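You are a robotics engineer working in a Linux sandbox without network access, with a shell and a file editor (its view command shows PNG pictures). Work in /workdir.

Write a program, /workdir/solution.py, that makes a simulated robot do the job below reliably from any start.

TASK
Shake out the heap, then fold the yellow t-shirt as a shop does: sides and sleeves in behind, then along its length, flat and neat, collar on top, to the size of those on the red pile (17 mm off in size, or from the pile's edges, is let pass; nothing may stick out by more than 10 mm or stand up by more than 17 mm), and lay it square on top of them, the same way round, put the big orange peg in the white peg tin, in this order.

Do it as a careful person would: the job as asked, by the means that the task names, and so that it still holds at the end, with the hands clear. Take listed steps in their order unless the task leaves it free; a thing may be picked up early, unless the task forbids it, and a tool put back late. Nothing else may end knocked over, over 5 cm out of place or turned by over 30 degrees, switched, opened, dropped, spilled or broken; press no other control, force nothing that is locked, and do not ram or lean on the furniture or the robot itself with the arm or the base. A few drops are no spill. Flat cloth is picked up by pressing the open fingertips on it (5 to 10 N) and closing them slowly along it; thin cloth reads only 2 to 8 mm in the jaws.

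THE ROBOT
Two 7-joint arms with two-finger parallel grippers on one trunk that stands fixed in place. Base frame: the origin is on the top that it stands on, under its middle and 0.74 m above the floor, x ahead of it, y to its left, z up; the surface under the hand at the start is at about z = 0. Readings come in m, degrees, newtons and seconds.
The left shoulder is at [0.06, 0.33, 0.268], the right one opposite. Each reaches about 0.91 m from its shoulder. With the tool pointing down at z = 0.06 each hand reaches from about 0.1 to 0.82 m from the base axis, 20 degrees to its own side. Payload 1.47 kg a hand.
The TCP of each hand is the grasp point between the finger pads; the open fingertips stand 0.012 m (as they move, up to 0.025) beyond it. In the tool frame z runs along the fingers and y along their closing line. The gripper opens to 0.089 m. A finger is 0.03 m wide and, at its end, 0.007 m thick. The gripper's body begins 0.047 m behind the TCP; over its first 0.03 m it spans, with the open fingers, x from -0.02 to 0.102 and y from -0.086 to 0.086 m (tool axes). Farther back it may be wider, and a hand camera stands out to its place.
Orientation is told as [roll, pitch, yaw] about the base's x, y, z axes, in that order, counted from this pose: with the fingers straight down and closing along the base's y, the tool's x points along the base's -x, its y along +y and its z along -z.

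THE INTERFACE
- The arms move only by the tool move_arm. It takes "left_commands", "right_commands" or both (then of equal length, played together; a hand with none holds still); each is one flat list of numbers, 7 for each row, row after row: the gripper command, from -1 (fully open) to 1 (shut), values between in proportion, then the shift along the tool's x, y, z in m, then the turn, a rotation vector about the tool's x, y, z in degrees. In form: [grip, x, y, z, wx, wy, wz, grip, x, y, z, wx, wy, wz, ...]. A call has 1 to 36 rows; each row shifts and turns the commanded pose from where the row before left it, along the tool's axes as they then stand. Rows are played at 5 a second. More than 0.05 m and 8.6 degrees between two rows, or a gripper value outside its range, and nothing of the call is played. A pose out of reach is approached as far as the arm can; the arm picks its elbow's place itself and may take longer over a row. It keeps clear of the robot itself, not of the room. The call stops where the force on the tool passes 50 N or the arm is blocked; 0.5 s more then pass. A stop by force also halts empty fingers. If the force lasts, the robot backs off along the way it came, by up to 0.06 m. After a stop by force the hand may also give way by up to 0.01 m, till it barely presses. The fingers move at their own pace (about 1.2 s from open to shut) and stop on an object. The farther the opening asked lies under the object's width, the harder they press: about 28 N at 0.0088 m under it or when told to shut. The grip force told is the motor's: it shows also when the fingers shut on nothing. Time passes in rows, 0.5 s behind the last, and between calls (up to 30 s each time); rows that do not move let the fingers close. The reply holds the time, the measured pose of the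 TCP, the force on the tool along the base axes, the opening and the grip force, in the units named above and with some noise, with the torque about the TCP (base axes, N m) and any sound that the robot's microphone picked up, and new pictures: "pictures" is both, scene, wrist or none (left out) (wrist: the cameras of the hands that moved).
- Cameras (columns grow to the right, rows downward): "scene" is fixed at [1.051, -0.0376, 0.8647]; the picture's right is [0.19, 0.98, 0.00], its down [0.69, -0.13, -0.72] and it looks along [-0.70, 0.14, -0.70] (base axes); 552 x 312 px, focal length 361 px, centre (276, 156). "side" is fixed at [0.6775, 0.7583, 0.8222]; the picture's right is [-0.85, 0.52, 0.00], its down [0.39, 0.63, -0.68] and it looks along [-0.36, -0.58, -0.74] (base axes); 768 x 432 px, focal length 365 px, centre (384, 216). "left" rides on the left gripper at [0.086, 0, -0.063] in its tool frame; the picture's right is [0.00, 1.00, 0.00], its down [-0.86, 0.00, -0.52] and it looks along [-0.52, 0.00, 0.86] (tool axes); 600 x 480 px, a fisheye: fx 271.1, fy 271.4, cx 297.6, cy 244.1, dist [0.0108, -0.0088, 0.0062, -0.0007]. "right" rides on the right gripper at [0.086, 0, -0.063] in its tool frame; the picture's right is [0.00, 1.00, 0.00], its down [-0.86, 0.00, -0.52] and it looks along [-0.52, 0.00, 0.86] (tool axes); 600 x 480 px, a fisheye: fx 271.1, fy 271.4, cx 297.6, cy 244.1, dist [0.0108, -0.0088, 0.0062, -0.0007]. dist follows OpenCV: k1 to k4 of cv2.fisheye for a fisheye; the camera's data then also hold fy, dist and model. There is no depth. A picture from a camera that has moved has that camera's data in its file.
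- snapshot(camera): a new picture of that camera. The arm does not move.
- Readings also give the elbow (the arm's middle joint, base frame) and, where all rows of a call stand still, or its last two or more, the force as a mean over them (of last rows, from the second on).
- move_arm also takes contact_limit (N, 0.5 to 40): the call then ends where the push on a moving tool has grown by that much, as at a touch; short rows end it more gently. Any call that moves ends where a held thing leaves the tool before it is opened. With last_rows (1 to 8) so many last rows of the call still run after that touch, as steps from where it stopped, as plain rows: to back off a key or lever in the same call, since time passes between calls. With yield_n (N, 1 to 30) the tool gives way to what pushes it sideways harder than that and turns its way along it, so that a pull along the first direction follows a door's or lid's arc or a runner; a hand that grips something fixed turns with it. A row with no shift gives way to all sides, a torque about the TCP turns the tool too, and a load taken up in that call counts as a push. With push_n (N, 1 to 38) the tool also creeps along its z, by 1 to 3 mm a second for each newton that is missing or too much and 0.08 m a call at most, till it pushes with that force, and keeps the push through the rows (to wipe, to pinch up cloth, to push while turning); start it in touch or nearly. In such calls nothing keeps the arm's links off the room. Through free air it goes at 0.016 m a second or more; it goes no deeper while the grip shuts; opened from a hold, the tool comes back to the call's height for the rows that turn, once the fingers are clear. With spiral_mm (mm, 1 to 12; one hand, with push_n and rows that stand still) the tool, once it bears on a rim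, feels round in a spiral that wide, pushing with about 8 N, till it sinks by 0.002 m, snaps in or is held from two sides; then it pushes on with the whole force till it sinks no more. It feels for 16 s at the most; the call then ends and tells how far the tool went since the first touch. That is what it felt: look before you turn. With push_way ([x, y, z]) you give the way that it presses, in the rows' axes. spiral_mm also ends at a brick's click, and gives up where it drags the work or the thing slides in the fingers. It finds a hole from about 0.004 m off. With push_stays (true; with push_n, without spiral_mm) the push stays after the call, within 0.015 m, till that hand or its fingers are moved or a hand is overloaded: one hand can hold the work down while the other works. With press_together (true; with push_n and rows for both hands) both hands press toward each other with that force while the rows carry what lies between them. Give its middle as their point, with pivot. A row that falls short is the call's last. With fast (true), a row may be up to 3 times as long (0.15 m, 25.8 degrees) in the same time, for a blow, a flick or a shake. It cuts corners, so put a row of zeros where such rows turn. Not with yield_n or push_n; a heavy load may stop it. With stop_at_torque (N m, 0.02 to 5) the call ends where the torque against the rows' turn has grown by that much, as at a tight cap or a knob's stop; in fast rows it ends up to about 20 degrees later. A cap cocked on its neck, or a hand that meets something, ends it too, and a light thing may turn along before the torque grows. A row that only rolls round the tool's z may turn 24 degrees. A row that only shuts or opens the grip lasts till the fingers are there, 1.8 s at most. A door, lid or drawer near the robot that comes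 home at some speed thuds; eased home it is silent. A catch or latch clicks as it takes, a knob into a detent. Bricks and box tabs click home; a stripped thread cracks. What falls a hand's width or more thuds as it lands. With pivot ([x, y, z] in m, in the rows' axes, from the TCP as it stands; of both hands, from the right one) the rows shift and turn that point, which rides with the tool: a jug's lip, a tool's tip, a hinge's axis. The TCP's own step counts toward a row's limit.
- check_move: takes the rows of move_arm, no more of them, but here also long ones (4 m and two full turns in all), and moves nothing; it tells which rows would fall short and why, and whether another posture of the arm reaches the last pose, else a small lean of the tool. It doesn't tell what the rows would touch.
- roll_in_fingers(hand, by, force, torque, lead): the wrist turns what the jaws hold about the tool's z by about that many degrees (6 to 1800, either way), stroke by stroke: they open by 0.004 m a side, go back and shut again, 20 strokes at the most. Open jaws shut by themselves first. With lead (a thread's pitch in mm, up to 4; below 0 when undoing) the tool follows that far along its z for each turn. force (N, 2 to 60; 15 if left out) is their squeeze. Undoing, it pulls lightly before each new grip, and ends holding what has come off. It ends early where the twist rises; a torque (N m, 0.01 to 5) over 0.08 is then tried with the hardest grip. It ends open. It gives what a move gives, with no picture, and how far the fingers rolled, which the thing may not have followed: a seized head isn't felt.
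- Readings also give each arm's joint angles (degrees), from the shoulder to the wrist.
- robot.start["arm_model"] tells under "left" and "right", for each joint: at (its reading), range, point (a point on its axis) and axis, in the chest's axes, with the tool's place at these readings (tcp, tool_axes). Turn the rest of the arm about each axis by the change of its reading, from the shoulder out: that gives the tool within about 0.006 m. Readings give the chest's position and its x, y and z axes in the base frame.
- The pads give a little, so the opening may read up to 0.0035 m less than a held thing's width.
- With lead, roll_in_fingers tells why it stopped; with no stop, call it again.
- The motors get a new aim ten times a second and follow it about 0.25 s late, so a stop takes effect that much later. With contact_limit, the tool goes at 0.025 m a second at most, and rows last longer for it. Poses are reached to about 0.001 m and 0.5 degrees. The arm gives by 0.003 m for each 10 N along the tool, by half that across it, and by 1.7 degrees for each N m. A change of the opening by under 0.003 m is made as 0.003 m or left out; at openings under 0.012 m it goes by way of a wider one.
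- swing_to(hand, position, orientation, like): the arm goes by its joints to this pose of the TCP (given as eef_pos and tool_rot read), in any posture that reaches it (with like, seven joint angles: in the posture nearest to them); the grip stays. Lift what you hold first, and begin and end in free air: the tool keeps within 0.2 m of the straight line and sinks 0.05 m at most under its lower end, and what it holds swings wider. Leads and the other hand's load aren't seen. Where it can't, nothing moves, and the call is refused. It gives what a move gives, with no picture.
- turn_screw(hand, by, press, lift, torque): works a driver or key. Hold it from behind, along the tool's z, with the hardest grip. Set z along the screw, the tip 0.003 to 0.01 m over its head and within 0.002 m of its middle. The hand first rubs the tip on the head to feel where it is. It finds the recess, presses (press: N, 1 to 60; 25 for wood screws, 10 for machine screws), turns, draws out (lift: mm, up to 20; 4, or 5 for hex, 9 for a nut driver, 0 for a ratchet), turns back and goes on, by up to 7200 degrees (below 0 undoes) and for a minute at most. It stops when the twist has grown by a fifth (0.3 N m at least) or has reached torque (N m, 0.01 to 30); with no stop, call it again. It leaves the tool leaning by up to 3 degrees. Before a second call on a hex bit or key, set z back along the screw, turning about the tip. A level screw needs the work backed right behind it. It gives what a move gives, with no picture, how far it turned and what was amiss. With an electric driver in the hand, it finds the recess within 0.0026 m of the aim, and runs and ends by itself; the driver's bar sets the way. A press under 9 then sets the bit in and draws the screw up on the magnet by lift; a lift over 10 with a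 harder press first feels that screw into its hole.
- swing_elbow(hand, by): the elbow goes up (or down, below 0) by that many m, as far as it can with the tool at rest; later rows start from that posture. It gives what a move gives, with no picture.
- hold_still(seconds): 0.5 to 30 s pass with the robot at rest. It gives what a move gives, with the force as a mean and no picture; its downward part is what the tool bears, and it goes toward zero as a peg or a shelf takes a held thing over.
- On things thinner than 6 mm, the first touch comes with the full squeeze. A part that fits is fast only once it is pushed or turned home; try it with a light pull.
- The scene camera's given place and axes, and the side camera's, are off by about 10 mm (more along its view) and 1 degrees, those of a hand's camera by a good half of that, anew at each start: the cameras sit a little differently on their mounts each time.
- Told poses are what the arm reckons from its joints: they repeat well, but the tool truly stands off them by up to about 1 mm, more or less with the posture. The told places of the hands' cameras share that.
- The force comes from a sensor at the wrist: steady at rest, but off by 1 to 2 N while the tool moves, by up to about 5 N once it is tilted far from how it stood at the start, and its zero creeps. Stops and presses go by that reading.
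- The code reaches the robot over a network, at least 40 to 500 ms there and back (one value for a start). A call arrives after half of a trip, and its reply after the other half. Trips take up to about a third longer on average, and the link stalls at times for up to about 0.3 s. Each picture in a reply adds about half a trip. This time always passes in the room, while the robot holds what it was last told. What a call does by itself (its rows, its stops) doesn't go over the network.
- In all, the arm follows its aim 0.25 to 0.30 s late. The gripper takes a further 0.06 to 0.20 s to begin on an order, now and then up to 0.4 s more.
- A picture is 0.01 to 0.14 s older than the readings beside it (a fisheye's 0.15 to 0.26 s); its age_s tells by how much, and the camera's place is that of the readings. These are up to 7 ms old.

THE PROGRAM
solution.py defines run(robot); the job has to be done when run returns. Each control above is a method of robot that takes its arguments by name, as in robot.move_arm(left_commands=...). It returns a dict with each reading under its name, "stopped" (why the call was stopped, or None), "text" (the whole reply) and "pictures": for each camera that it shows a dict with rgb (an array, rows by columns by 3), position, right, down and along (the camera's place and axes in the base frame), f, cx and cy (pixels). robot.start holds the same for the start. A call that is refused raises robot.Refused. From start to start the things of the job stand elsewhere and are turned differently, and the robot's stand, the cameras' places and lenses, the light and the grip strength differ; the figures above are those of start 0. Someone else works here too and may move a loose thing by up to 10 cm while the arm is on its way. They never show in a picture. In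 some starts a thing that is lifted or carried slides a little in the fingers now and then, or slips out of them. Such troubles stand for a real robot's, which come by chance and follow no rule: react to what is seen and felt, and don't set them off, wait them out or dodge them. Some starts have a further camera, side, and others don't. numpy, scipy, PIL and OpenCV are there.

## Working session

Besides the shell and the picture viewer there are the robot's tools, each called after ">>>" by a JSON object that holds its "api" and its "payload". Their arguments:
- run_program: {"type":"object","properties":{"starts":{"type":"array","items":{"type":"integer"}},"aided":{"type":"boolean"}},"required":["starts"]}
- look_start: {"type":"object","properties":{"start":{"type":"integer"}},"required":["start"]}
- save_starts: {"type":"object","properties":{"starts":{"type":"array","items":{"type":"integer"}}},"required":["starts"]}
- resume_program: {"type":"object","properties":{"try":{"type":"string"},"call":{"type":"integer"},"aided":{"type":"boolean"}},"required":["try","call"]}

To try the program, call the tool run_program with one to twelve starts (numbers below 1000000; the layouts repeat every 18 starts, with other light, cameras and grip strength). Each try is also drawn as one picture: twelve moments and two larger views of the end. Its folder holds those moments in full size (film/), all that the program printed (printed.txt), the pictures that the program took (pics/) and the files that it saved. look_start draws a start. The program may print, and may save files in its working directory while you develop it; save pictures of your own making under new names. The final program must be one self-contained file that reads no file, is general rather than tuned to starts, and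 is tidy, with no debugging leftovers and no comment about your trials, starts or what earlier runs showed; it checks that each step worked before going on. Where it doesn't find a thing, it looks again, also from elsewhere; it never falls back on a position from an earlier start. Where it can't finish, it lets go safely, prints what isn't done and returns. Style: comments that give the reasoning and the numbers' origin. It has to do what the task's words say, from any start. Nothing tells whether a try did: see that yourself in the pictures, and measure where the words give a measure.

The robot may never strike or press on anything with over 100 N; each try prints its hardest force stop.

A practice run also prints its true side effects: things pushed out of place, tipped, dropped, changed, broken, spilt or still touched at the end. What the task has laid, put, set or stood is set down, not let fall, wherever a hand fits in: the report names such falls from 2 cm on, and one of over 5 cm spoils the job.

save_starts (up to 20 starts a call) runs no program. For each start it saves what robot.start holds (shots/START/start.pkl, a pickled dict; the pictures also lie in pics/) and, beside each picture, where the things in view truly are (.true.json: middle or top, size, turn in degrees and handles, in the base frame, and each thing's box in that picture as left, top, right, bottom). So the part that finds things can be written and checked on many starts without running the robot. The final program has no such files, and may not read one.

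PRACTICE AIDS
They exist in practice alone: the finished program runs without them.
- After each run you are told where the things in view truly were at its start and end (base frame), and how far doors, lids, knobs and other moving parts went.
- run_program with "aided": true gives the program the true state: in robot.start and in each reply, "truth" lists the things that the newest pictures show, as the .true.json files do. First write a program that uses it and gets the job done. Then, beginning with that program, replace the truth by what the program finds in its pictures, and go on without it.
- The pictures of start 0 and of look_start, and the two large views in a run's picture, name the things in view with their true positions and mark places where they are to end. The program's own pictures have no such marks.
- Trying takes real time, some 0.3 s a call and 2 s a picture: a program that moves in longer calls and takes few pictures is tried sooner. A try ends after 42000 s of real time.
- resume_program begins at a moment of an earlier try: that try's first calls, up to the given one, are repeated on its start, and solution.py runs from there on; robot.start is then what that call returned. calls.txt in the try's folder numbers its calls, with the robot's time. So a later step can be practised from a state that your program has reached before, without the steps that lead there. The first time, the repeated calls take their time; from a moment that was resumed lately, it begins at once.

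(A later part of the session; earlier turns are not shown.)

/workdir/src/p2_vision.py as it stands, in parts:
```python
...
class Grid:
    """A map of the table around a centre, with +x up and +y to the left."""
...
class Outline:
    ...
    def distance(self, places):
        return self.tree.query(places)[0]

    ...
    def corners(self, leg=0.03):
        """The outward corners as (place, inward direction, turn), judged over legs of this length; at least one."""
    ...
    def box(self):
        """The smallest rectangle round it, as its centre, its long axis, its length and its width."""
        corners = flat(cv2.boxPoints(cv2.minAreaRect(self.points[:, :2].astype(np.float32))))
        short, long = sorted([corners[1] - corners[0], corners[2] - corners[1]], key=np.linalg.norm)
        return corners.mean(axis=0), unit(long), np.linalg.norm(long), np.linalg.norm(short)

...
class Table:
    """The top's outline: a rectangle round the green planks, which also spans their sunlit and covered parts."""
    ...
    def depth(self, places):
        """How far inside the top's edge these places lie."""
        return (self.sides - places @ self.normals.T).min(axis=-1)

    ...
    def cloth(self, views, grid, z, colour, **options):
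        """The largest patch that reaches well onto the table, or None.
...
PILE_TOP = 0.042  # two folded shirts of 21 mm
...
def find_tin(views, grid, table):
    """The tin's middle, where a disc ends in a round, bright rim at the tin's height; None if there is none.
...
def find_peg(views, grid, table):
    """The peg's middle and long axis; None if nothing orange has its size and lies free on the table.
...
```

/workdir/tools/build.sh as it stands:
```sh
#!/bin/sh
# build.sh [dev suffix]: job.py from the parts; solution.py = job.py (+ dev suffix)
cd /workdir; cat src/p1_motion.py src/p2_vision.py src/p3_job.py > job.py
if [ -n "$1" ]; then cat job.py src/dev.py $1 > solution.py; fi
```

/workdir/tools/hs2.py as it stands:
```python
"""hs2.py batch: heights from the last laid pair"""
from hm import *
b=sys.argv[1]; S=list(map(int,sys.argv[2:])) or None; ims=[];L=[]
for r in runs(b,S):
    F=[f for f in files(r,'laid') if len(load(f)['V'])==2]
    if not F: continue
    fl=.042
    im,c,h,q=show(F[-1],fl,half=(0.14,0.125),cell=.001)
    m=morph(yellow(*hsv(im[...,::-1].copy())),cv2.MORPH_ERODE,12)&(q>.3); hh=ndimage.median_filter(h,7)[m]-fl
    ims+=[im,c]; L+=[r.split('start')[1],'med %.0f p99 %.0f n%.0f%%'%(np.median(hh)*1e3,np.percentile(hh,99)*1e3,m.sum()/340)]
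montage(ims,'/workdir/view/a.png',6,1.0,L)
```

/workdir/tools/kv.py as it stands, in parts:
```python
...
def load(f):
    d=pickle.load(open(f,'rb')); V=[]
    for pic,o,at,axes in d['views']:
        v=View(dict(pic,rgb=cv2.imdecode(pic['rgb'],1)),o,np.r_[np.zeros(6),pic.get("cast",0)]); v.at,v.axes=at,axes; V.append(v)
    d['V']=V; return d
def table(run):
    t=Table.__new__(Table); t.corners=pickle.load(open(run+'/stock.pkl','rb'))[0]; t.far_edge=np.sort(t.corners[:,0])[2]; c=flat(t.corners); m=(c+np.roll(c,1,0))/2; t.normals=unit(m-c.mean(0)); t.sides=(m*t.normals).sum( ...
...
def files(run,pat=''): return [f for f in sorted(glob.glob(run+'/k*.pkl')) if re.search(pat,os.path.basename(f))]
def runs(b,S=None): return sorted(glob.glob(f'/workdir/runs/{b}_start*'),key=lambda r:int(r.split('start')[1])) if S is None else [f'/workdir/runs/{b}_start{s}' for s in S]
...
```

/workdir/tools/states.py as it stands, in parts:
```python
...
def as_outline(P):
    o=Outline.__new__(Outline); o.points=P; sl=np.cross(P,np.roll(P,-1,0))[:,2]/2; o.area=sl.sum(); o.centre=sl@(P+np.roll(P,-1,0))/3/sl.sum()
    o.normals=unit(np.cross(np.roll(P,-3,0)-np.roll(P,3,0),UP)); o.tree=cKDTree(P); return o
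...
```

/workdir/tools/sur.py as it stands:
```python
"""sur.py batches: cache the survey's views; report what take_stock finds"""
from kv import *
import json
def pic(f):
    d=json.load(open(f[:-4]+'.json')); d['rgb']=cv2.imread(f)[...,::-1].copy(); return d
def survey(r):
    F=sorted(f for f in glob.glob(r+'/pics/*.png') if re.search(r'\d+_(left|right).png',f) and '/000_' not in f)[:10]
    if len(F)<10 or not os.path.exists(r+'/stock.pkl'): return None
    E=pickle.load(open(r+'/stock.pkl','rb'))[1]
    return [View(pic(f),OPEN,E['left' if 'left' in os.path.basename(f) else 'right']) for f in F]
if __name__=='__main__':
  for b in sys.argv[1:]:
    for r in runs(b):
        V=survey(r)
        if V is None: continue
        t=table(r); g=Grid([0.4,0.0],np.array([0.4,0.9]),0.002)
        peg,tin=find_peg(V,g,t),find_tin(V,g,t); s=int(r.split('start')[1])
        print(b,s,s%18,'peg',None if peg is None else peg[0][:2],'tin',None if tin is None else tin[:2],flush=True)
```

```bash
cd /workdir/tools; cat > reg.py <<'E'
"""regression: new Table + cloth() against the outlines kept from earlier runs"""
from sur import *
from states import as_outline
for b in sys.argv[1:]:
  for r in runs(b):
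    if not os.path.exists(r+'/stock.pkl'): continue
    t=old=table(r); V=survey(r); s=r[-3:]
    if V:
        t=Table(V); box=lambda t:np.r_[np.sort(t.corners[:,0]),np.sort(t.corners[:,1])]
        g=Grid([0.4,0.0],np.array([0.4,0.9]),0.002); h=t.cloth(V,g,.02,yellow,share=.6); p=t.cloth(V,g,PILE_TOP,red,share=.6); tin=find_tin(V,g,t); peg=find_peg(V,g,t)
        print(s,'table',box(t),'change',((box(t)-box(old))*1e3).round().astype(int),'heap depth %.3f pile %.3f'%(t.depth(h.points).max(),t.depth(p.points).max()),tin[:2],peg[0][:2],flush=True)
    n=0
    for f in files(r):
        d=load(f)
        if d['outline'] is None: continue
        tag=d['tag']; z=d['z']; o0=as_outline(d['outline']); g=Grid(o0.centre,np.array([.36,.42]),.0015); n+=1
        o=t.cloth(d['V'],g,z,red,margin=-.01) if tag=='red' else t.cloth(d['V'],g,z,yellow,margin=min(.002+z/2,.02 if t.depth(o0.points).min()<.06 else 1))
        if o is None: print('   ',s,os.path.basename(f),'NONE; was',o0.centre[:2],round(o0.area,4)); continue
        e=max(o.distance(o0.points).max(),o0.distance(o.points).max())
        if e>.005: print('   ',s,os.path.basename(f),'differs %.0f mm'%(e*1e3),o.centre[:2],round(o.area,4),'was',o0.centre[:2],round(o0.area,4),'least depth %.3f'%t.depth(o0.points).min())
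E
(timeout 560 python3 reg.py 034 > /tmp/r1.txt 2>&1 & timeout 560 python3 reg.py 029 027 > /tmp/r2.txt 2>&1; wait); cat /tmp/r1.txt; echo; cat /tmp/r2.txt
```

```text
415 table [-0.05  -0.05   0.732  0.732 -0.524 -0.524  0.684  0.684] change [ 0  0 -2 -2  0  0  0  0] heap depth 0.192 pile 0.284 [ 0.374 -0.38 ] [ 0.298 -0.255]
416 table [-0.146 -0.146  0.634  0.634 -0.524 -0.524  0.684  0.684] change [ 0  0  0  0  0  0 -3 -3] heap depth 0.208 pile 0.240 [ 0.326 -0.35 ] [ 0.214 -0.232]
    416 k10_packet.pkl differs 253 mm [0.511 0.061] 0.0379 was [0.525 0.048] 0.0423 least depth -0.011
    416 k14_packet.pkl differs 300 mm [0.51  0.061] 0.0378 was [0.526 0.044] 0.0429 least depth -0.010
    416 k20_laid.pkl differs 18 mm [0.274 0.556] 0.0407 was [0.275 0.557] 0.041 least depth 0.003
418 table [-0.054 -0.054  0.734  0.734 -0.528 -0.528  0.684  0.684] change [ 0  0 -4 -4  0  0 -4 -4] heap depth 0.225 pile 0.265 [ 0.422 -0.356] [ 0.31  -0.286]
420 table [-0.05  -0.05   0.73   0.73  -0.424 -0.424  0.784  0.784] change [ 4  4 -4 -4  0  0  0  0] heap depth 0.243 pile 0.238 [ 0.39  -0.268] [ 0.312 -0.163]
421 table [-0.102 -0.102  0.681  0.681 -0.524 -0.524  0.68   0.68 ] change [ 0  0 -1 -1  0  0 -4 -4] heap depth 0.177 pile 0.260 [ 0.332 -0.358] [ 0.259 -0.231]
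424 table [-0.148 -0.144  0.58   0.584 -0.426 -0.424  0.782  0.785] change [ 1  1 -2 -2  3  3  0  0] heap depth 0.186 pile 0.250 [ 0.266 -0.276] [ 0.155 -0.183]
    424 k10_packet.pkl differs 36 mm [0.455 0.102] 0.0367 was [0.459 0.102] 0.038 least depth -0.012
    424 k14_packet.pkl differs 36 mm [0.454 0.103] 0.0367 was [0.459 0.102] 0.0381 least depth -0.012
425 table [-0.053 -0.048  0.728  0.733 -0.774 -0.771  0.431  0.435] change [97 97 -2 -2  3  3 -2 -3] heap depth 0.196 pile 0.257 [ 0.368 -0.626] [ 0.297 -0.51 ]
426 table [-0.102 -0.102  0.678  0.678 -0.82  -0.82   0.388  0.388] change [ 7  7 -4 -4  0  0  0  0] heap depth 0.218 pile 0.290 [ 0.296 -0.668] [ 0.258 -0.535]
427 table [-0.105 -0.098  0.68   0.687 -0.83  -0.826  0.382  0.386] change [ 2  2 -4 -4  1  1 -4 -4] heap depth 0.223 pile 0.266 [ 0.298 -0.686] [ 0.251 -0.556]
429 table [-0.054 -0.05   0.732  0.736 -0.673 -0.671  0.535  0.538] change [95 95 -1 -1  2  1 -7 -7] heap depth 0.169 pile 0.252 [ 0.346 -0.506] [ 0.294 -0.41 ]
    429 k02_shirt.pkl differs 6 mm [0.62  0.435] 0.0305 was [0.62  0.435] 0.0307 least depth -0.001
430 table [-0.05  -0.05   0.734  0.734 -0.772 -0.772  0.436  0.436] change [  0   0  -2  -2   3   3 -48 -48] heap depth 0.187 pile 0.224 [ 0.436 -0.626] [ 0.296 -0.531]
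    430 k16_shirt.pkl differs 388 mm [0.313 0.175] 0.0129 was [0.137 0.461] 0.013 least depth -0.043
    430 k17_shirt.pkl differs 390 mm [0.313 0.173] 0.0135 was [0.137 0.461] 0.0134 least depth -0.044
    430 k30_shirt.pkl differs 391 mm [0.315 0.181] 0.0108 was [0.134 0.462] 0.0131 least depth -0.044
    430 k42_shirt.pkl differs 390 mm [0.314 0.181] 0.0106 was [0.138 0.461] 0.0132 least depth -0.043
    430 k54_shirt.pkl differs 393 mm [0.315 0.181] 0.0101 was [0.142 0.461] 0.0139 least depth -0.044
    430 k67_shirt.pkl differs 389 mm [0.313 0.174] 0.0132 was [0.134 0.461] 0.0129 least depth -0.044
    430 k79_shirt.pkl differs 392 mm [0.314 0.179] 0.0112 was [0.136 0.462] 0.0131 least depth -0.044
431 table [-0.102 -0.102  0.683  0.683 -0.424 -0.424  0.787  0.787] change [ 2  2 -3 -3  4  4 -1 -1] heap depth 0.179 pile 0.295 [ 0.316 -0.302] [ 0.258 -0.138]

    349 k44_shirt.pkl differs 6 mm [0.41  0.005] 0.1212 was [0.41  0.005] 0.1211 least depth 0.087
    351 k17_laid.pkl differs 32 mm [0.285 0.396] 0.04 was [0.287 0.4  ] 0.0412 least depth -0.010
    351 k22_packet.pkl differs 39 mm [0.288 0.399] 0.0485 was [0.289 0.403] 0.0497 least depth -0.010
    351 k42_packet.pkl differs 38 mm [0.289 0.399] 0.0489 was [0.29  0.403] 0.0503 least depth -0.011
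    352 k20_packet.pkl differs 20 mm [0.487 0.149] 0.0346 was [0.495 0.148] 0.0378 least depth -0.010
    352 k22_packet.pkl differs 24 mm [0.487 0.148] 0.0346 was [0.495 0.147] 0.0378 least depth -0.009
    352 k32_shirt.pkl differs 19 mm [0.305 0.115] 0.0532 was [0.298 0.114] 0.0515 least depth 0.045
    302 k10_packet.pkl differs 17 mm [0.512 0.093] 0.0381 was [0.514 0.093] 0.0387 least depth -0.008
    302 k14_packet.pkl differs 16 mm [0.512 0.093] 0.0382 was [0.513 0.092] 0.0387 least depth -0.008
    302 k18_laid.pkl differs 11 mm [0.281 0.611] 0.0392 was [0.282 0.612] 0.0396 least depth 0.010
    308 k10_packet.pkl differs 14 mm [0.515 0.058] 0.0363 was [0.517 0.058] 0.0368 least depth -0.005
    308 k14_packet.pkl differs 29 mm [0.515 0.058] 0.0363 was [0.518 0.057] 0.0372 least depth -0.007
    308 k18_laid.pkl differs 15 mm [0.308 0.564] 0.0384 was [0.308 0.566] 0.0389 least depth 0.006
    316 k10_packet.pkl differs 13 mm [0.462 0.108] 0.0365 was [0.463 0.107] 0.0369 least depth -0.004
    316 k14_packet.pkl differs 15 mm [0.461 0.108] 0.0365 was [0.463 0.107] 0.037 least depth -0.006
```

```bash
cd /workdir/tools; timeout 570 python3 hs2.py 034; cp ../view/a.png ../view/hs034.png
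```

```text
(no output)
```

View /workdir/view/hs034.png

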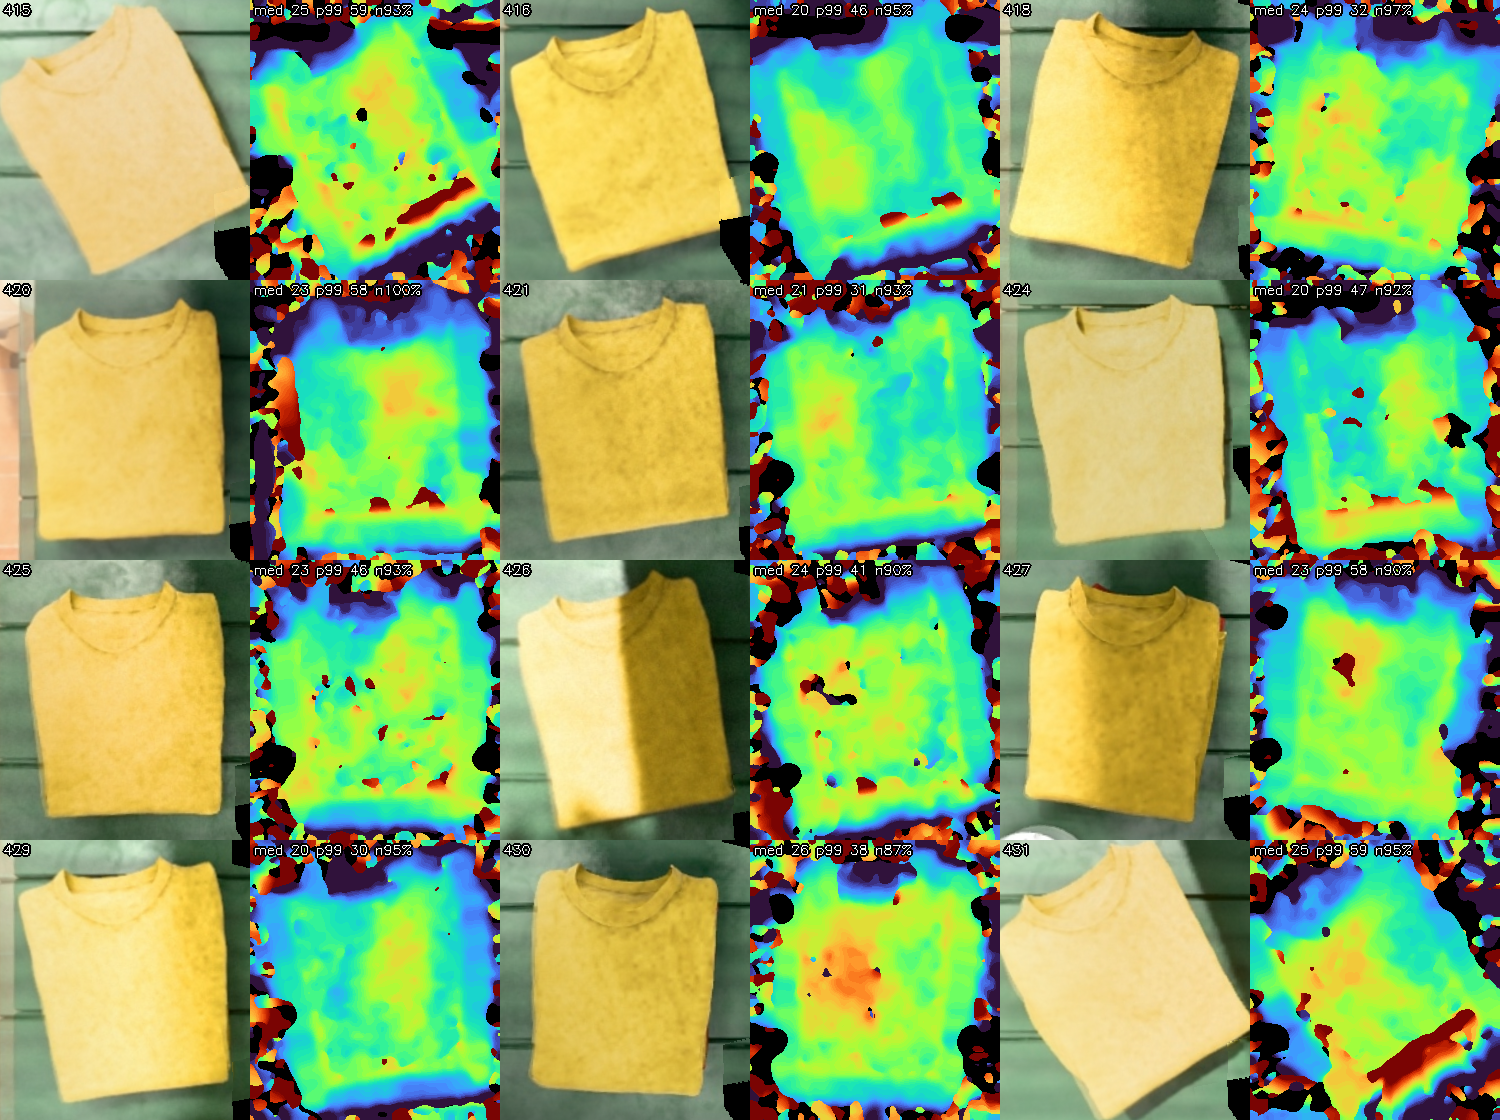

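```bash
cd /workdir; sh tools/build.sh; ls -la job.py solution.py old/job_033.py; diff job.py old/job_033.py | head -300; wc -l job.py
```

```text
-rw-r--r-- 1 agent agent 82094 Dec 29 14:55 job.py
-rw-r--r-- 1 agent agent 80917 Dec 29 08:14 old/job_033.py
-rw-r--r-- 1 agent agent 80917 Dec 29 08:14 solution.py
605c605
<     """The top's outline: a rectangle round the green planks, which also spans their sunlit and covered parts."""
---
>     """The top's outline: the hull of the green planks, which also spans their sunlit and covered parts."""
613,621c613
<         # White things beside the table can look greenish, so each side is drawn where most of that edge lies.
<         self.normals = heading(azimuth(found[0].box()[1]) + np.arange(0, 360, 90))
<         self.sides = np.zeros(4)
<         for k, normal in enumerate(self.normals):
<             out = found[0].points @ normal
<             edge = (out > out.max() - 0.1) & (found[0].normals @ normal > 0.95)
<             self.sides[k] = np.median(np.r_[out[edge], out.max()])
<         middles = column(self.sides) * self.normals
<         self.corners = middles + np.roll(middles, 1, axis=0)
---
>         self.corners = flat(cv2.boxPoints(cv2.minAreaRect(found[0].points[:, :2].astype(np.float32))))
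624,630c616,621
<     def depth(self, places):
<         """How far inside the top's edge these places lie."""
<         return (self.sides - places @ self.normals.T).min(axis=-1)
< 
<     def patches(self, views, grid, z, colour, least_area, share=0.85, margin=0.0):
<         """The outlines of one colour at height z, as far as they lie more than `margin` inside the table's edge."""
<         mask = (agreement(views, grid, z, colour) > share) & (self.depth(grid.points(0.0)) > margin)
---
>     def patches(self, views, grid, z, colour, least_area, share=0.85, beyond=0.0):
>         """The outlines of one colour at height z, leaving out the floor and the wood past the table's edge."""
>         top = np.zeros(grid.shape, np.uint8)
>         corners = self.corners + np.sign(self.corners - self.corners.mean(axis=0)) * beyond
>         cv2.fillConvexPoly(top, grid.pixels(corners).round().astype(np.int32), 1)
>         mask = (agreement(views, grid, z, colour) > share) & (top > 0)
633,641d623
<     def cloth(self, views, grid, z, colour, **options):
<         """The largest patch that reaches well onto the table, or None.
< 
<         The floor can have the shirts' colours. On a raised map it shows as a strip along the edge, up to 2.3 times
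<         as wide as the map is high, whereas even the heap reaches in by more than 0.15 m.
<         """
<         found = self.patches(views, grid, z, colour, 0.008, **options)
<         return next((outline for outline in found if self.depth(outline.points).max() > 0.13), None)
< 
791c773,774
<     on_table = (table.depth(points) > 0.03) & (points[..., 0] > 0.17)
---
>     on_table = ((points[..., :2] > table.corners.min(axis=0)[:2] + 0.03)
>                 & (points[..., :2] < table.corners.max(axis=0)[:2] - 0.03)).all(axis=-1) & (points[..., 0] > 0.17)
803c786
<     for outline in table.patches(views, grid, z, orange, 0.0003, share=0.6, margin=0.008):
---
>     for outline in table.patches(views, grid, z, orange, 0.0003, share=0.6, beyond=-0.008):
897,898c880
<             outline = self.table.cloth(views, grid, z, colour, share=0.6)
<             if outline:
---
>             for outline in self.table.patches(views, grid, z, colour, 0.008, share=0.6)[:1]:
901c883
<         others = [o.points for o in self.table.patches(views, grid, 0.02, neither_shirt_nor_table, 0.002, 0.7, 0.01)]
---
>         others = [o.points for o in self.table.patches(views, grid, 0.02, neither_shirt_nor_table, 0.002, 0.7, -0.01)]
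971c953
<     def find_cloth(self, name, colour, z, margin):
---
>     def find_patch(self, name, colour, z, beyond):
973,974c955,956
<             outline = self.table.cloth(views, grid, z, colour, margin=margin)
<             return outline and (outline.centre, outline)
---
>             found = self.table.patches(views, grid, z, colour, 0.008, beyond=beyond)
>             return (found[0].centre, found[0]) if found else None
978,982c960
<         """Seen from above the shirt, the floor shows inside the table's edge by up to half of the map's height."""
<         return self.find_cloth("shirt", yellow, z, 0.002 + z / 2)
< 
<     def find_laid(self, pile):
<         return Packet(self.find_shirt(PILE_TOP + 0.012), pile.frame.down)
---
>         return self.find_patch("shirt", yellow, z, -0.004)
1242c1220
<         overhangs = self.table.depth(outline.points).min() < 0.011
---
>         overhangs = outline.points[:, 0].max() > self.table.far_edge - 0.008
1250,1251c1228,1229
<             # Its place may be as little as 25 mm from the table's edge, which leaves 20 mm to keep the floor out.
<             outline = self.find_cloth("pile", yellow, PILE_TOP + 0.012, 0.02)
---
>             # The sunlit floor is yellowish too, and at this height it shows up to 2 cm inside the table's edge.
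>             outline = self.find_patch("pile", yellow, PILE_TOP + 0.012, -0.02)
1253c1231
<         self.pile = Packet(self.find_cloth("pile", red, PILE_TOP - 0.005, -0.01), rim=PILE_RIM)
---
>         self.pile = Packet(self.find_patch("pile", red, PILE_TOP - 0.005, 0.01), rim=PILE_RIM)
1336c1314
<         return self.find_laid(pile)
---
>         return Packet(self.find_shirt(PILE_TOP + 0.012), down)
1357c1335
<         return self.find_laid(pile)
---
>         return Packet(self.find_shirt(PILE_TOP + 0.012), pile.frame.down)
1359c1337
<     def pat_flat(self, packet, pile):
---
>     def pat_flat(self, packet):
1371c1349
<         return self.find_laid(pile)
---
>         return Packet(self.find_shirt(PILE_TOP + 0.012), down)
1392,1397c1370
<         try:
<             packet = self.mend(packet, pile)
<         except Setback as setback:
<             print(f"Judging the shirt as it lies, since {setback}.")
<             self.let_go()
<             packet = self.find_laid(pile)
---
>         packet = self.mend(packet, pile)
1409c1382
<         return self.square_up(self.pat_flat(packet, pile), pile, 0.0085)
---
>         return self.square_up(self.pat_flat(packet), pile, 0.0085)
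1541 job.py
```

```bash
cd /workdir; sed -n 1,520p job.py
```

```text
"""Shake out a heaped t-shirt, fold it as a shop does, lay it on the red pile, put the peg in its tin.

Only the two hand cameras are used, since washing hangs in front of the fixed one. Lengths are in m and
angles in degrees, in the base frame, where the table top is z = 0.
"""
import contextlib
import itertools

import cv2
import numpy as np
from scipy import ndimage
from scipy.spatial import cKDTree
from scipy.spatial.transform import Rotation

UP = np.array([0.0, 0.0, 1.0])
BOTH = ("left", "right")
SIDE = {"left": 1, "right": -1}
SIDES = np.array([1.0, -1.0])


class Setback(Exception):
    """A step did not come off. The hands let go, and the work goes on from a new look."""


def unit(v):
    return v / (np.linalg.norm(v, axis=-1, keepdims=True) + 1e-12)


def flat(v):
    """Points or directions of two or three numbers, laid into the table's plane."""
    v = np.asarray(v, float)
    return np.concatenate([v[..., :2], np.zeros(v.shape[:-1] + (1,))], axis=-1)


def heading(angle):
    angle = np.radians(angle)
    return np.stack([np.cos(angle), np.sin(angle), 0 * angle], axis=-1)


def azimuth(v):
    return np.degrees(np.arctan2(v[..., 1], v[..., 0]))


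def wrap(angle, period=360):
    return (angle + period / 2) % period - period / 2


def angle_between(a, b):
    return abs(wrap(azimuth(a) - azimuth(b)))


def column(values):
    """One number for each hand, shaped so that it scales one vector for each hand."""
    return np.reshape(values, (-1, 1))


# ---------------------------------------------------------------------------------------------------------
# Moving. A pose is seven numbers: the place of the shut fingertips, the yaw (the azimuth of the hand's camera
# side), the lean (a level vector, as long as the angle by which the fingers point that way), and the gap.
# ---------------------------------------------------------------------------------------------------------

OPEN = 0.089          # the widest gap of the fingers
FINGER_WIDTH = 0.029
TIP = 0.0245          # shut fingertips stand this far beyond the TCP
WRIST = 0.27          # from the TCP back to the wrist, by the arm's model
WRIST_OFFSET = 0.076  # the model's sideways step from the wrist to the forearm
SPAN = (0.145, 0.638)  # from shoulder to forearm's end, a little inside what the elbow's range allows
WRIST_TURN = 160      # the last joint turns 170 degrees either way from the arm's azimuth; 10 are kept in hand
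ROW_SHIFT, ROW_TURN = 0.049, 8.5
ROWS_A_CALL = 10  # about two seconds, after which the readings are checked
SHOULDER = {hand: np.array([0.06, 0.33 * SIDE[hand], 0.268]) for hand in BOTH}
HAND_DOWN = np.diag([-1.0, 1.0, -1.0])  # the tool's axes at roll, pitch and yaw 0


def tip_rise(gap):
    """How much higher than shut ones the fingertips stand at this gap: they swing on links of 0.055 m."""
    return TIP + 0.030 - np.sqrt(0.055 ** 2 - (gap / 2 - 0.009) ** 2)


def tool_axes(yaw, lean):
    upright = np.column_stack([heading(yaw), np.cross(-UP, heading(yaw)), -UP])
    return Rotation.from_rotvec(np.cross(-UP, lean), degrees=True).as_matrix() @ upright


def span(hand, tip, lean):
    """How far the arm is stretched, from the shoulder to the forearm's end, when the fingertips are at `tip`."""
    fingers = tool_axes(0.0, lean)[:, 2]
    wrist = tip - (TIP + WRIST) * fingers - SHOULDER[hand]
    along = wrist @ fingers
    return np.hypot(np.linalg.norm(wrist - along * fingers) - WRIST_OFFSET, along)


def tool_frame(hand, pose):
    """The TCP and the axes for a pose; the hand leans out or in as far as it must to reach it."""
    tip, lean = pose[:3], flat(pose[4:6])
    outward = unit(flat(tip - SHOULDER[hand]))
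    for _ in range(100):
        stretch = span(hand, tip, lean)
        if SPAN[0] < stretch < SPAN[1]:
            break
        lean = lean + outward * (0.5 if stretch >= SPAN[1] else -0.5)
    axes = tool_axes(pose[3], lean)
    return tip - TIP * axes[:, 2], axes


def stance(hand, edge, inward):
    """The line along which to pinch an edge, and the lean that it takes to reach it.

    A lean along that line would lift one finger off the table, so the hand leans square to it, and the line
    is turned by up to 30 degrees if that helps. The pinch starts 3 and ends 7 degrees aslant by itself.
    """
    choices = itertools.product((0, -15, 15, -30, 30), range(-35, 36, 5))
    for skew, angle in sorted(choices, key=lambda choice: abs(choice[0]) / 2 + abs(choice[1])):
        line = heading(azimuth(inward) + skew)
        lean = angle * np.cross(UP, line)
        if all(SPAN[0] < span(hand, edge + line * inside, lean + line * aslant) < SPAN[1]
               for inside, aslant in ((0.006, 3), (0.02, 7))):
            return line, lean
    return inward, 0 * UP


def row_between(old, new):
    """The shift and the turn, in the old frame's axes, that lead from one tool frame to the next."""
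    turn = Rotation.from_matrix(old[1].T @ new[1]).as_rotvec(degrees=True)
    return old[1].T @ (new[0] - old[0]), turn


def within_turn(hand, place, yaw):
    """The nearest yaw that the last joint can give at this place."""
    arm = azimuth(place - SHOULDER[hand])
    return np.clip(yaw, arm - WRIST_TURN, arm + WRIST_TURN)


class Arms:
    """The robot with its newest readings."""

    def __init__(self, robot):
        self.robot = robot
        self.reading = dict(robot.start)
        self.gap = {hand: OPEN for hand in BOTH}
        self.lean = {hand: np.zeros(2) for hand in BOTH}  # as last asked for, without what reach added to it

    def call(self, control, **arguments):
        try:
            reply = getattr(self.robot, control)(**arguments)
        except self.robot.Refused as refusal:
            self.reading.update(self.robot.hold_still(seconds=0.5))
            raise Setback(f"the robot refused a move: {refusal}") from refusal
        self.reading.update(reply)
        return reply

    def frame(self, hand):
        axes = Rotation.from_euler("xyz", self.reading[hand + "_tool_rot"], degrees=True).as_matrix()
        return np.array(self.reading[hand + "_eef_pos"], float), axes @ HAND_DOWN

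    def pose(self, hand):
        tcp, axes = self.frame(hand)
        tip = tcp + TIP * axes[:, 2]
        lean = unit(flat(axes[:, 2])) * np.degrees(np.arccos(np.clip(-axes[2, 2], -1, 1)))
        upright = Rotation.from_rotvec(np.cross(UP, lean), degrees=True).as_matrix() @ axes
        arm = azimuth(tip - SHOULDER[hand])
        return np.r_[tip, arm + wrap(azimuth(upright[:, 0]) - arm), lean[:2], self.gap[hand]]

    def opening(self, hand):
        return self.reading[hand + "_opening"]

    def swing(self, hand, at, yaw, lean):
        """Goes by the joints into the plain elbow-up posture, from which the yaw has its whole range."""
        tcp, axes = tool_frame(hand, np.r_[at, yaw, lean[:2]])
        arm = azimuth(tcp - SHOULDER[hand])
        like = [-SIDE[hand] * arm, -25, 0, 130, 0, 85, SIDE[hand] * (yaw - arm)]
        self.call("swing_to", hand=hand, position=tcp.tolist(), like=[float(q) for q in like],
                  orientation=Rotation.from_matrix(axes @ HAND_DOWN).as_euler("xyz", degrees=True).tolist())

    def raise_elbow(self, hand):
        """The upper arm's roll wanders from move to move, till the shoulder locks or the elbows meet.

        This takes it back, and needs free air round the hand. If the robot refuses, the arm stays as it is.
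        """
        if abs(self.reading[hand + "_joint angles"][2]) > 20:
            pose = self.pose(hand)
            with contextlib.suppress(Setback):
                self.swing(hand, pose[:3], pose[3], flat(pose[4:6]))

    def move(self, *hands):
        return Move(self, hands)


class Move:
    """A path for one hand, or for two in step. Each argument is one value for all of them or one for each."""

    def __init__(self, arms, hands):
        self.arms, self.hands = arms, hands
        self.lean = np.array([arms.lean[hand] for hand in hands])
        self.restart()

    def restart(self):
        self.poses = [np.array([self.arms.pose(hand) for hand in self.hands])]
        self.frames = [[self.arms.frame(hand) for hand in self.hands]]

    @property
    def tip(self):
        return self.poses[-1][:, :3]

    @property
    def yaw(self):
        return self.poses[-1][:, 3]

    def to(self, at=None, yaw=None, lean=None, gap=None, rows=1, step=ROW_SHIFT):
        """Goes straight to a pose, in as many rows as the limits of a row ask for."""
        start, goal = self.poses[-1].copy(), self.poses[-1].copy()
        if at is not None:
            goal[:, :3] = at
        if yaw is not None:
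            goal[:, 3] = yaw
        if lean is not None:
            self.lean[:] = lean[..., :2]
        if at is not None or lean is not None:
            goal[:, 4:6] = self.lean
        if gap is not None:
            start[:, 6] = goal[:, 6] = gap
        far = max(np.linalg.norm((goal - start)[:, :3], axis=1).max() / step,
                  np.abs(goal - start)[:, 3].max() / ROW_TURN)
        least = max(rows, int(np.ceil(far)))
        for rows in range(least, least + 40):
            poses = np.linspace(start, goal, rows + 1)[1:]
            frames = [[tool_frame(hand, pose) for hand, pose in zip(self.hands, row)] for row in poses]
            steps = [row_between(old, new) for before, after in zip([self.frames[-1]] + frames, frames)
                     for old, new in zip(before, after)]
            if all(np.linalg.norm(shift) <= max(step, ROW_SHIFT) and np.linalg.norm(turn) <= ROW_TURN
                   for shift, turn in steps):
                self.poses += list(poses)
                self.frames += frames
                return self
        raise Setback("a place is out of reach")

    def by(self, shift, **options):
        return self.to(self.tip + shift, **options)

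    def wait(self, rows=1):
        return self.to(rows=rows)

    def play(self, pictures="none", rows_a_call=ROWS_A_CALL, **options):
        """Plays the rows so far and returns the last reply; the path then goes on from where the hands are."""
        count = len(self.poses) - 1
        for part in np.array_split(np.arange(count), -(-count // rows_a_call)):
            commands = {}
            for k, hand in enumerate(self.hands):
                rows = [np.r_[(1 - 2 * self.poses[i + 1][k, 6] / OPEN,
                               *row_between(self.frames[i][k], self.frames[i + 1][k]))] for i in part]
                commands[hand + "_commands"] = np.concatenate(rows).tolist()
                self.arms.gap[hand], self.arms.lean[hand] = self.poses[part[-1] + 1][k, 6], self.lean[k].copy()
            reply = self.arms.call("move_arm", pictures=pictures if part[-1] == count - 1 else "none",
                                   **commands, **options)
            if reply["stopped"] and "contact_limit" in options:
                break
            short = max(np.linalg.norm(self.arms.frame(hand)[0] - frame[0])
                        for hand, frame in zip(self.hands, self.frames[part[-1] + 1]))
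            if reply["stopped"] or short > 0.02:
                raise Setback(reply["stopped"] or "a hand fell short of its place")
        self.restart()
        return reply

    def pinch(self, edge, inward, yaw, sideways, inside=0.024, above=0.06, heights=(0.0, 0.0)):
        """Takes a cloth's edge, one finger pressing it down at `inside` from the edge, the other beside it.

        The hand moves inward while it shuts: the inner finger stays put, and the outer one pushes the edge up
        against it. `heights` are the aims of the outer and the inner fingertip. The outer one has to skim the
        table, so that no layer slips under it, but pressed onto the bare wood it would jam as it slides.
        """
        rise = heights[1] - heights[0]
        tilt = column(np.radians(np.linalg.norm(sideways, axis=-1)))

        def lean(gap):
            return sideways + inward * np.degrees(np.arcsin(rise / (max(gap, 0.01 + 1.5 * rise) + 0.007)))

        def lower(gap):
            return (UP * np.cos(tilt) - unit(sideways) * np.sin(tilt)) * tip_rise(max(0.02, gap))

        # A finger that leans sideways touches with one corner, and holds with the half of its width next to that.
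        corner = (unit(sideways) * np.minimum(0.5, tilt / 0.4) + UP * np.sin(tilt)) * FINGER_WIDTH / 2
        gap = inside + 0.012
        middle = edge + inward * (inside - gap / 2) + UP * np.mean(heights) + corner
        self.to(middle + UP * above, yaw, lean(gap), gap).to(middle + UP * (0.016 + rise))
        self.to(middle - lower(gap), rows=2).wait()
        rows = round(gap / 0.012)
        for done in np.arange(1, rows + 1) / rows:
            self.to(middle + inward * 0.4 * gap * done - lower(gap * (1 - done + 1 / rows)),
                    lean=lean(gap * (1 - done)), gap=0)
        return self.wait()

    def fold_over(self, end, lean=0, turn=0):
        """Carries pinched cloth over to `end` on a tent-shaped way, on which the flap never pulls at its fold."""
        start, yaw, first = self.tip.copy(), self.yaw.copy(), flat(self.lean)
        half = np.linalg.norm(flat(end - start), axis=1, keepdims=True) / 2
        rows = max(6, int(np.ceil(half.max() / 0.013)), int(np.abs(turn).max() / 7.5))
        for k in np.arange(1, rows + 1) / rows:
            s = (k + (1 - np.cos(np.pi * k)) / 2) / 2
            height = half * (0.375 * np.sqrt(max(0, 1 - (2 * s - 1) ** 2)) + 0.45 * (1 - abs(2 * s - 1)))
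            self.to(start + (end - start) * s + UP * (height + 0.004 * (k < 1)), yaw + turn * k,
                    first * (1 - k) + unit(flat(start - end)) * lean * k)
        return self

    def release(self, way, gap=0.03):
        """Opens, and strokes the bit that stood between the fingers flat along `way` before it rises."""
        dip = gap / 2 * np.sin(np.radians(np.linalg.norm(self.lean, axis=1)))  # of a leaning hand's lower finger
        self.by(UP * column(dip), gap=gap).by(way * 0.012 + UP * 0.003).by(way * 0.012 + UP * 0.008)
        return self.by(way * 0.006 + UP * 0.02).by(UP * 0.045)

    def check_hold(self):
        """Shut fingers read 0 when empty and at least 2 mm on cloth."""
        for hand in self.hands:
            if self.arms.opening(hand) < 0.001:
                raise Setback(f"the {hand} hand holds nothing")
        return self


# ---------------------------------------------------------------------------------------------------------
# Seeing. Pictures are redrawn as maps of a level plane. What lies at that height is at the same place in all
# of them and what stands above it is not, so the part that all maps agree on is a thing's outline there.
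# ---------------------------------------------------------------------------------------------------------

CAMERA_AT = np.array([0.086, 0.0, -0.063])  # the hand camera's place and axes in the tool frame
CAMERA_AXES = np.array([[0, 1, 0], [-0.856, 0, -0.517], [-0.517, 0, 0.856]]).T


class Grid:
    """A map of the table around a centre, with +x up and +y to the left."""

    def __init__(self, centre, half, cell):
        self.cell, self.corner = cell, np.asarray(centre[:2], float) + half
        self.shape = tuple(int(2 * h / cell) for h in np.broadcast_to(half, 2))

    def points(self, z):
        rows, columns = np.indices(self.shape, dtype=np.float32)
        x, y = self.corner[0] - self.cell * rows, self.corner[1] - self.cell * columns
        return np.stack([x, y, 0 * x + z], axis=-1).astype(np.float32)

    def places(self, pixels):
        return flat(self.corner - self.cell * np.asarray(pixels, float)[..., ::-1])

    def pixels(self, places):
        return ((self.corner - places[..., :2]) / self.cell)[..., ::-1]


class View:
    """A hand camera's picture, with its errors taken out.

    They are seven numbers: the shift and the turn by which the camera sits off its told place, and its red cast.
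    """

    def __init__(self, picture, opening, errors):
        self.picture, self.opening = picture, opening
        told = np.array([picture["right"], picture["down"], picture["along"]], float).T
        self.at = np.array(picture["position"], float) + told @ errors[:3]
        self.axes = told @ Rotation.from_rotvec(errors[3:6]).as_matrix()
        # Clipped highlights have lost their colour, so the balance fades out toward white.
        self.rgb = np.dstack([np.interp(level, [0, 190, 255], [0, 190 * np.exp(errors[6] * share), 255])
                              for level, share in zip(cv2.split(picture["rgb"]), (-0.5, 0, 0.5))]).astype(np.uint8)
        # Usable is the lens's circle above the gripper's body, less the two fingers and their links.
        self.clear = np.zeros(picture["rgb"].shape[:2], np.uint8)
        cv2.circle(self.clear, (int(picture["cx"]), int(picture["cy"])), 285, 1, -1)
        self.clear[405:] = 0
        end = TIP + 0.006 - tip_rise(opening)
        finger = ((-0.008, end), (0.014, end), (-0.008, -0.035), (0.04, -0.035), (0.06, -0.06))
        for side in SIDES:
            box = np.array([(x, side * (opening / 2 + y), z) for x in (-0.022, 0.022) for y, z in finger])
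            shape = self.lens((box - CAMERA_AT) @ CAMERA_AXES).astype(np.int32)
            cv2.fillConvexPoly(self.clear, cv2.convexHull(shape), 0)

    def lens(self, rays):
        """OpenCV's fisheye model; rays more than 80 degrees off the axis go outside the picture."""
        picture, k = self.picture, self.picture["dist"]
        radius = np.hypot(rays[..., 0], rays[..., 1]) + 1e-9
        angle = np.arctan2(radius, rays[..., 2])
        bent = angle * np.polyval([k[3], k[2], k[1], k[0], 1], angle ** 2)
        scale = np.where(angle < 1.4, bent, 10) / radius
        return np.stack([picture["cx"] + picture["f"] * rays[..., 0] * scale,
                         picture["cy"] + picture["fy"] * rays[..., 1] * scale], axis=-1).astype(np.float32)

    def pixels(self, places):
        return self.lens((places - self.at.astype(np.float32)) @ self.axes.astype(np.float32))

    def onto(self, grid, z):
        """The map of the plane at height z, and where it is seen no flatter than about 25 degrees."""
        places = grid.points(z)
        pixels = self.pixels(places)
        seen = cv2.remap(self.clear, pixels, None, cv2.INTER_NEAREST) > 0
        seen &= np.linalg.norm(places - self.at.astype(np.float32), axis=-1) < 2.3 * (self.at[2] - z)
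        return cv2.remap(self.rgb, pixels, None, cv2.INTER_LINEAR), seen


def hsv(rgb):
    """Hue in degrees, saturation and value from 0 to 1, after the picture's grain is smoothed away."""
    return cv2.split(cv2.cvtColor(cv2.GaussianBlur(rgb, (0, 0), 0.7).astype(np.float32) / 255, cv2.COLOR_RGB2HSV))


# The hues' limits lie between neighbours: pile 0 to 11, peg 12 to 30, shirt 37 to 49, table 87 to 159.
def yellow(hue, saturation, value):
    """Sunlight turns the shirt pale and pinkish. Glare on the planks is paler and greener; their shade, olive."""
    least = np.interp(value, [0.45, 0.8, 1.0], [0.45, 0.17, 0.12]) + np.interp(hue, [48, 64], [0, 0.07])
    reddest = np.where((value > 0.8) & (saturation < 0.45), 26, 33)
    return (hue > reddest) & (hue < np.where(value > 0.95, 64, 56)) & (value > 0.18) & (saturation > least)


def green(hue, saturation, _):
    return (hue > 70) & (hue < 170) & (saturation > 0.04)


def red(hue, saturation, value):
    return ((hue < 15) | (hue > 335)) & (saturation > 0.3) & (value > 0.18)


def orange(hue, saturation, value):
    """Glare turns the peg a pale pink."""
    return (hue > 8) & (hue < 36) & (saturation > np.interp(value, [0.45, 0.75], [0.38, 0.2])) & (value > 0.18)


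def planks_or_tin(hue, saturation, _):
    return ((hue > 64) & (hue < 335)) | (saturation < 0.15)


def cloth_or_planks(hue, saturation, _):
    """None of what the tin shows: it is white, grey or brown in its own shade, and orange round the peg."""
    return ((hue < 8) | (hue > 40)) & (saturation > np.where(hue > 90, 0.15, 0.45))


def neither_shirt_nor_table(hue, saturation, value):
    return ((hue < 28) | (hue > 172)) & (saturation > 0.4) & (value > 0.18)


def morph(mask, operation, radius):
    kernel = cv2.getStructuringElement(cv2.MORPH_ELLIPSE, (2 * radius + 1, 2 * radius + 1))
    return cv2.morphologyEx(mask.astype(np.uint8), operation, kernel) > 0


def smooth(image, seen, sigma):
    """Blurs the seen part of a map without drawing in the rest."""
    weight = seen.astype(np.float32)
    return cv2.GaussianBlur(image * weight, (0, 0), sigma) / (cv2.GaussianBlur(weight, (0, 0), sigma) + 1e-6)


def bleached(colours, seen, plain):
    """Where an overexposed view shows the sunlit shirt as cream or white, which are also the colours of glare.

    That is so at the cells which another view shows `plain` yellow, and these tell how pale it may be elsewhere.
    """
    hue, saturation, value = colours
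    clipped = seen & (value > 0.95) & ((hue > 33) & (hue < 70) | (saturation < 0.04))
    known = saturation[clipped & morph(plain, cv2.MORPH_ERODE, 4)]
    palest = max(0.04, 0.75 * np.percentile(known, 20)) if known.size > 200 else 1
    return clipped & (plain | (saturation > palest))


def agreement(views, grid, z, colour):
    """For each cell, the share of the views that show it in this colour, among those that see it."""
    maps, seen = zip(*(view.onto(grid, z) for view in views))
    maps = [hsv(rgb) for rgb in maps]
    votes = np.array([colour(*colours) & part for colours, part in zip(maps, seen)])
    if colour is yellow:
        votes |= [bleached(colours, part, votes.any(axis=0)) for colours, part in zip(maps, seen)]
    return votes.sum(axis=0) / np.maximum(np.sum(seen, axis=0), 1)


def colour_cast(views, grid):
    """How much redder than blue a camera shows the planks, which in white light have as much of each."""
    colours = np.concatenate([rgb[seen] for rgb, seen in (view.onto(grid, 0.0) for view in views)])
    colours = colours[(colours.min(axis=1) > 20) & (colours.argmax(axis=1) > 0)]
    # The planks' own glare and shade make up a part of what they show, so only 0.8 of it is blamed on the camera.
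    return np.clip(0.8 * (np.median(np.log(colours[:, 0] / colours[:, 2])) + 0.03), -0.5, 0.5)


def grain_map(view, grid, blur, stride):
    """Where a view shows the planks, their grain, its slope, and how it drifts as the camera shifts and turns."""
    rgb, seen = view.onto(grid, 0.0)
    seen &= morph(morph(green(*hsv(rgb)), cv2.MORPH_CLOSE, 3), cv2.MORPH_ERODE, 3)
    grain = np.log(rgb[..., 1].astype(np.float32) + 12)
    grain = smooth(grain, seen, blur) - smooth(grain, seen, 2.5 * blur)
    grain /= np.sqrt(smooth(grain ** 2, seen, 5 * blur) + 1e-4)
    slope = -np.dstack(np.gradient(grain)) / grid.cell
    some = np.s_[::stride, ::stride]
    rays = grid.points(0.0)[some][..., None, :] - view.at
    normals = np.eye(3)[:2] - UP * np.swapaxes(rays[..., :2] / rays[..., 2:], -1, -2)
    drift = np.concatenate([normals @ view.axes, np.cross(rays, normals) @ view.axes], axis=-1)
    return morph(seen, cv2.MORPH_ERODE, int(blur) + 1)[some], grain[some], slope[some], drift


def camera_errors(views, centre):
    """A camera's errors, as View takes them: those at which the table's grain matches in all its views.

    The told place is some 5 mm and 0.5 degrees off, and twice as far along the view, which would cost 10 mm on
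    the table. This is a Gauss-Newton fit from coarse to fine, on maps freed of shading, with a weak prior.
    """
    grid = Grid(centre, np.array([0.30, 0.36]), 0.002)
    prior = 10 * np.diag(np.array([0.005, 0.005, 0.012, 0.01, 0.01, 0.01]) ** -2)
    errors = np.r_[np.zeros(6), colour_cast(views, grid)]
    for blur, stride in ((4, 3), (4, 3), (2.5, 2), (2.5, 2), (1.5, 2), (1.5, 2), (1, 2), (1, 1)):
        maps = [grain_map(View(view.picture, view.opening, errors), grid, blur, stride) for view in views]
        effects, misses = [], []
        for (seen, grain, slope, drift), (seen2, grain2, slope2, drift2) in itertools.combinations(maps, 2):
            both = seen & seen2
            effects.append(np.einsum("ni,nik->nk", (slope + slope2)[both] / 2, (drift - drift2)[both]))
            misses.append((grain - grain2)[both])
        effects, misses = np.concatenate(effects), np.concatenate(misses)
        weighted = effects.T / (1 + (misses / 0.8) ** 2)
        errors[:6] += np.linalg.solve(weighted @ effects + prior, 1.5 * weighted @ misses - prior @ errors[:6])
    return errors


def polyline(corners, spacing):
    """Evenly spaced points along the straight pieces between the corners."""
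    corners = np.asarray(corners, float)
    length = np.r_[0, np.cumsum(np.linalg.norm(np.diff(corners, axis=0), axis=1))]
    steps = np.linspace(0, length[-1], max(2, round(length[-1] / spacing) + 1))
    return np.column_stack([np.interp(steps, length, values) for values in corners.T])


class Outline:
    """The edge of a patch on a map, as points 2 mm apart that run anticlockwise."""
```

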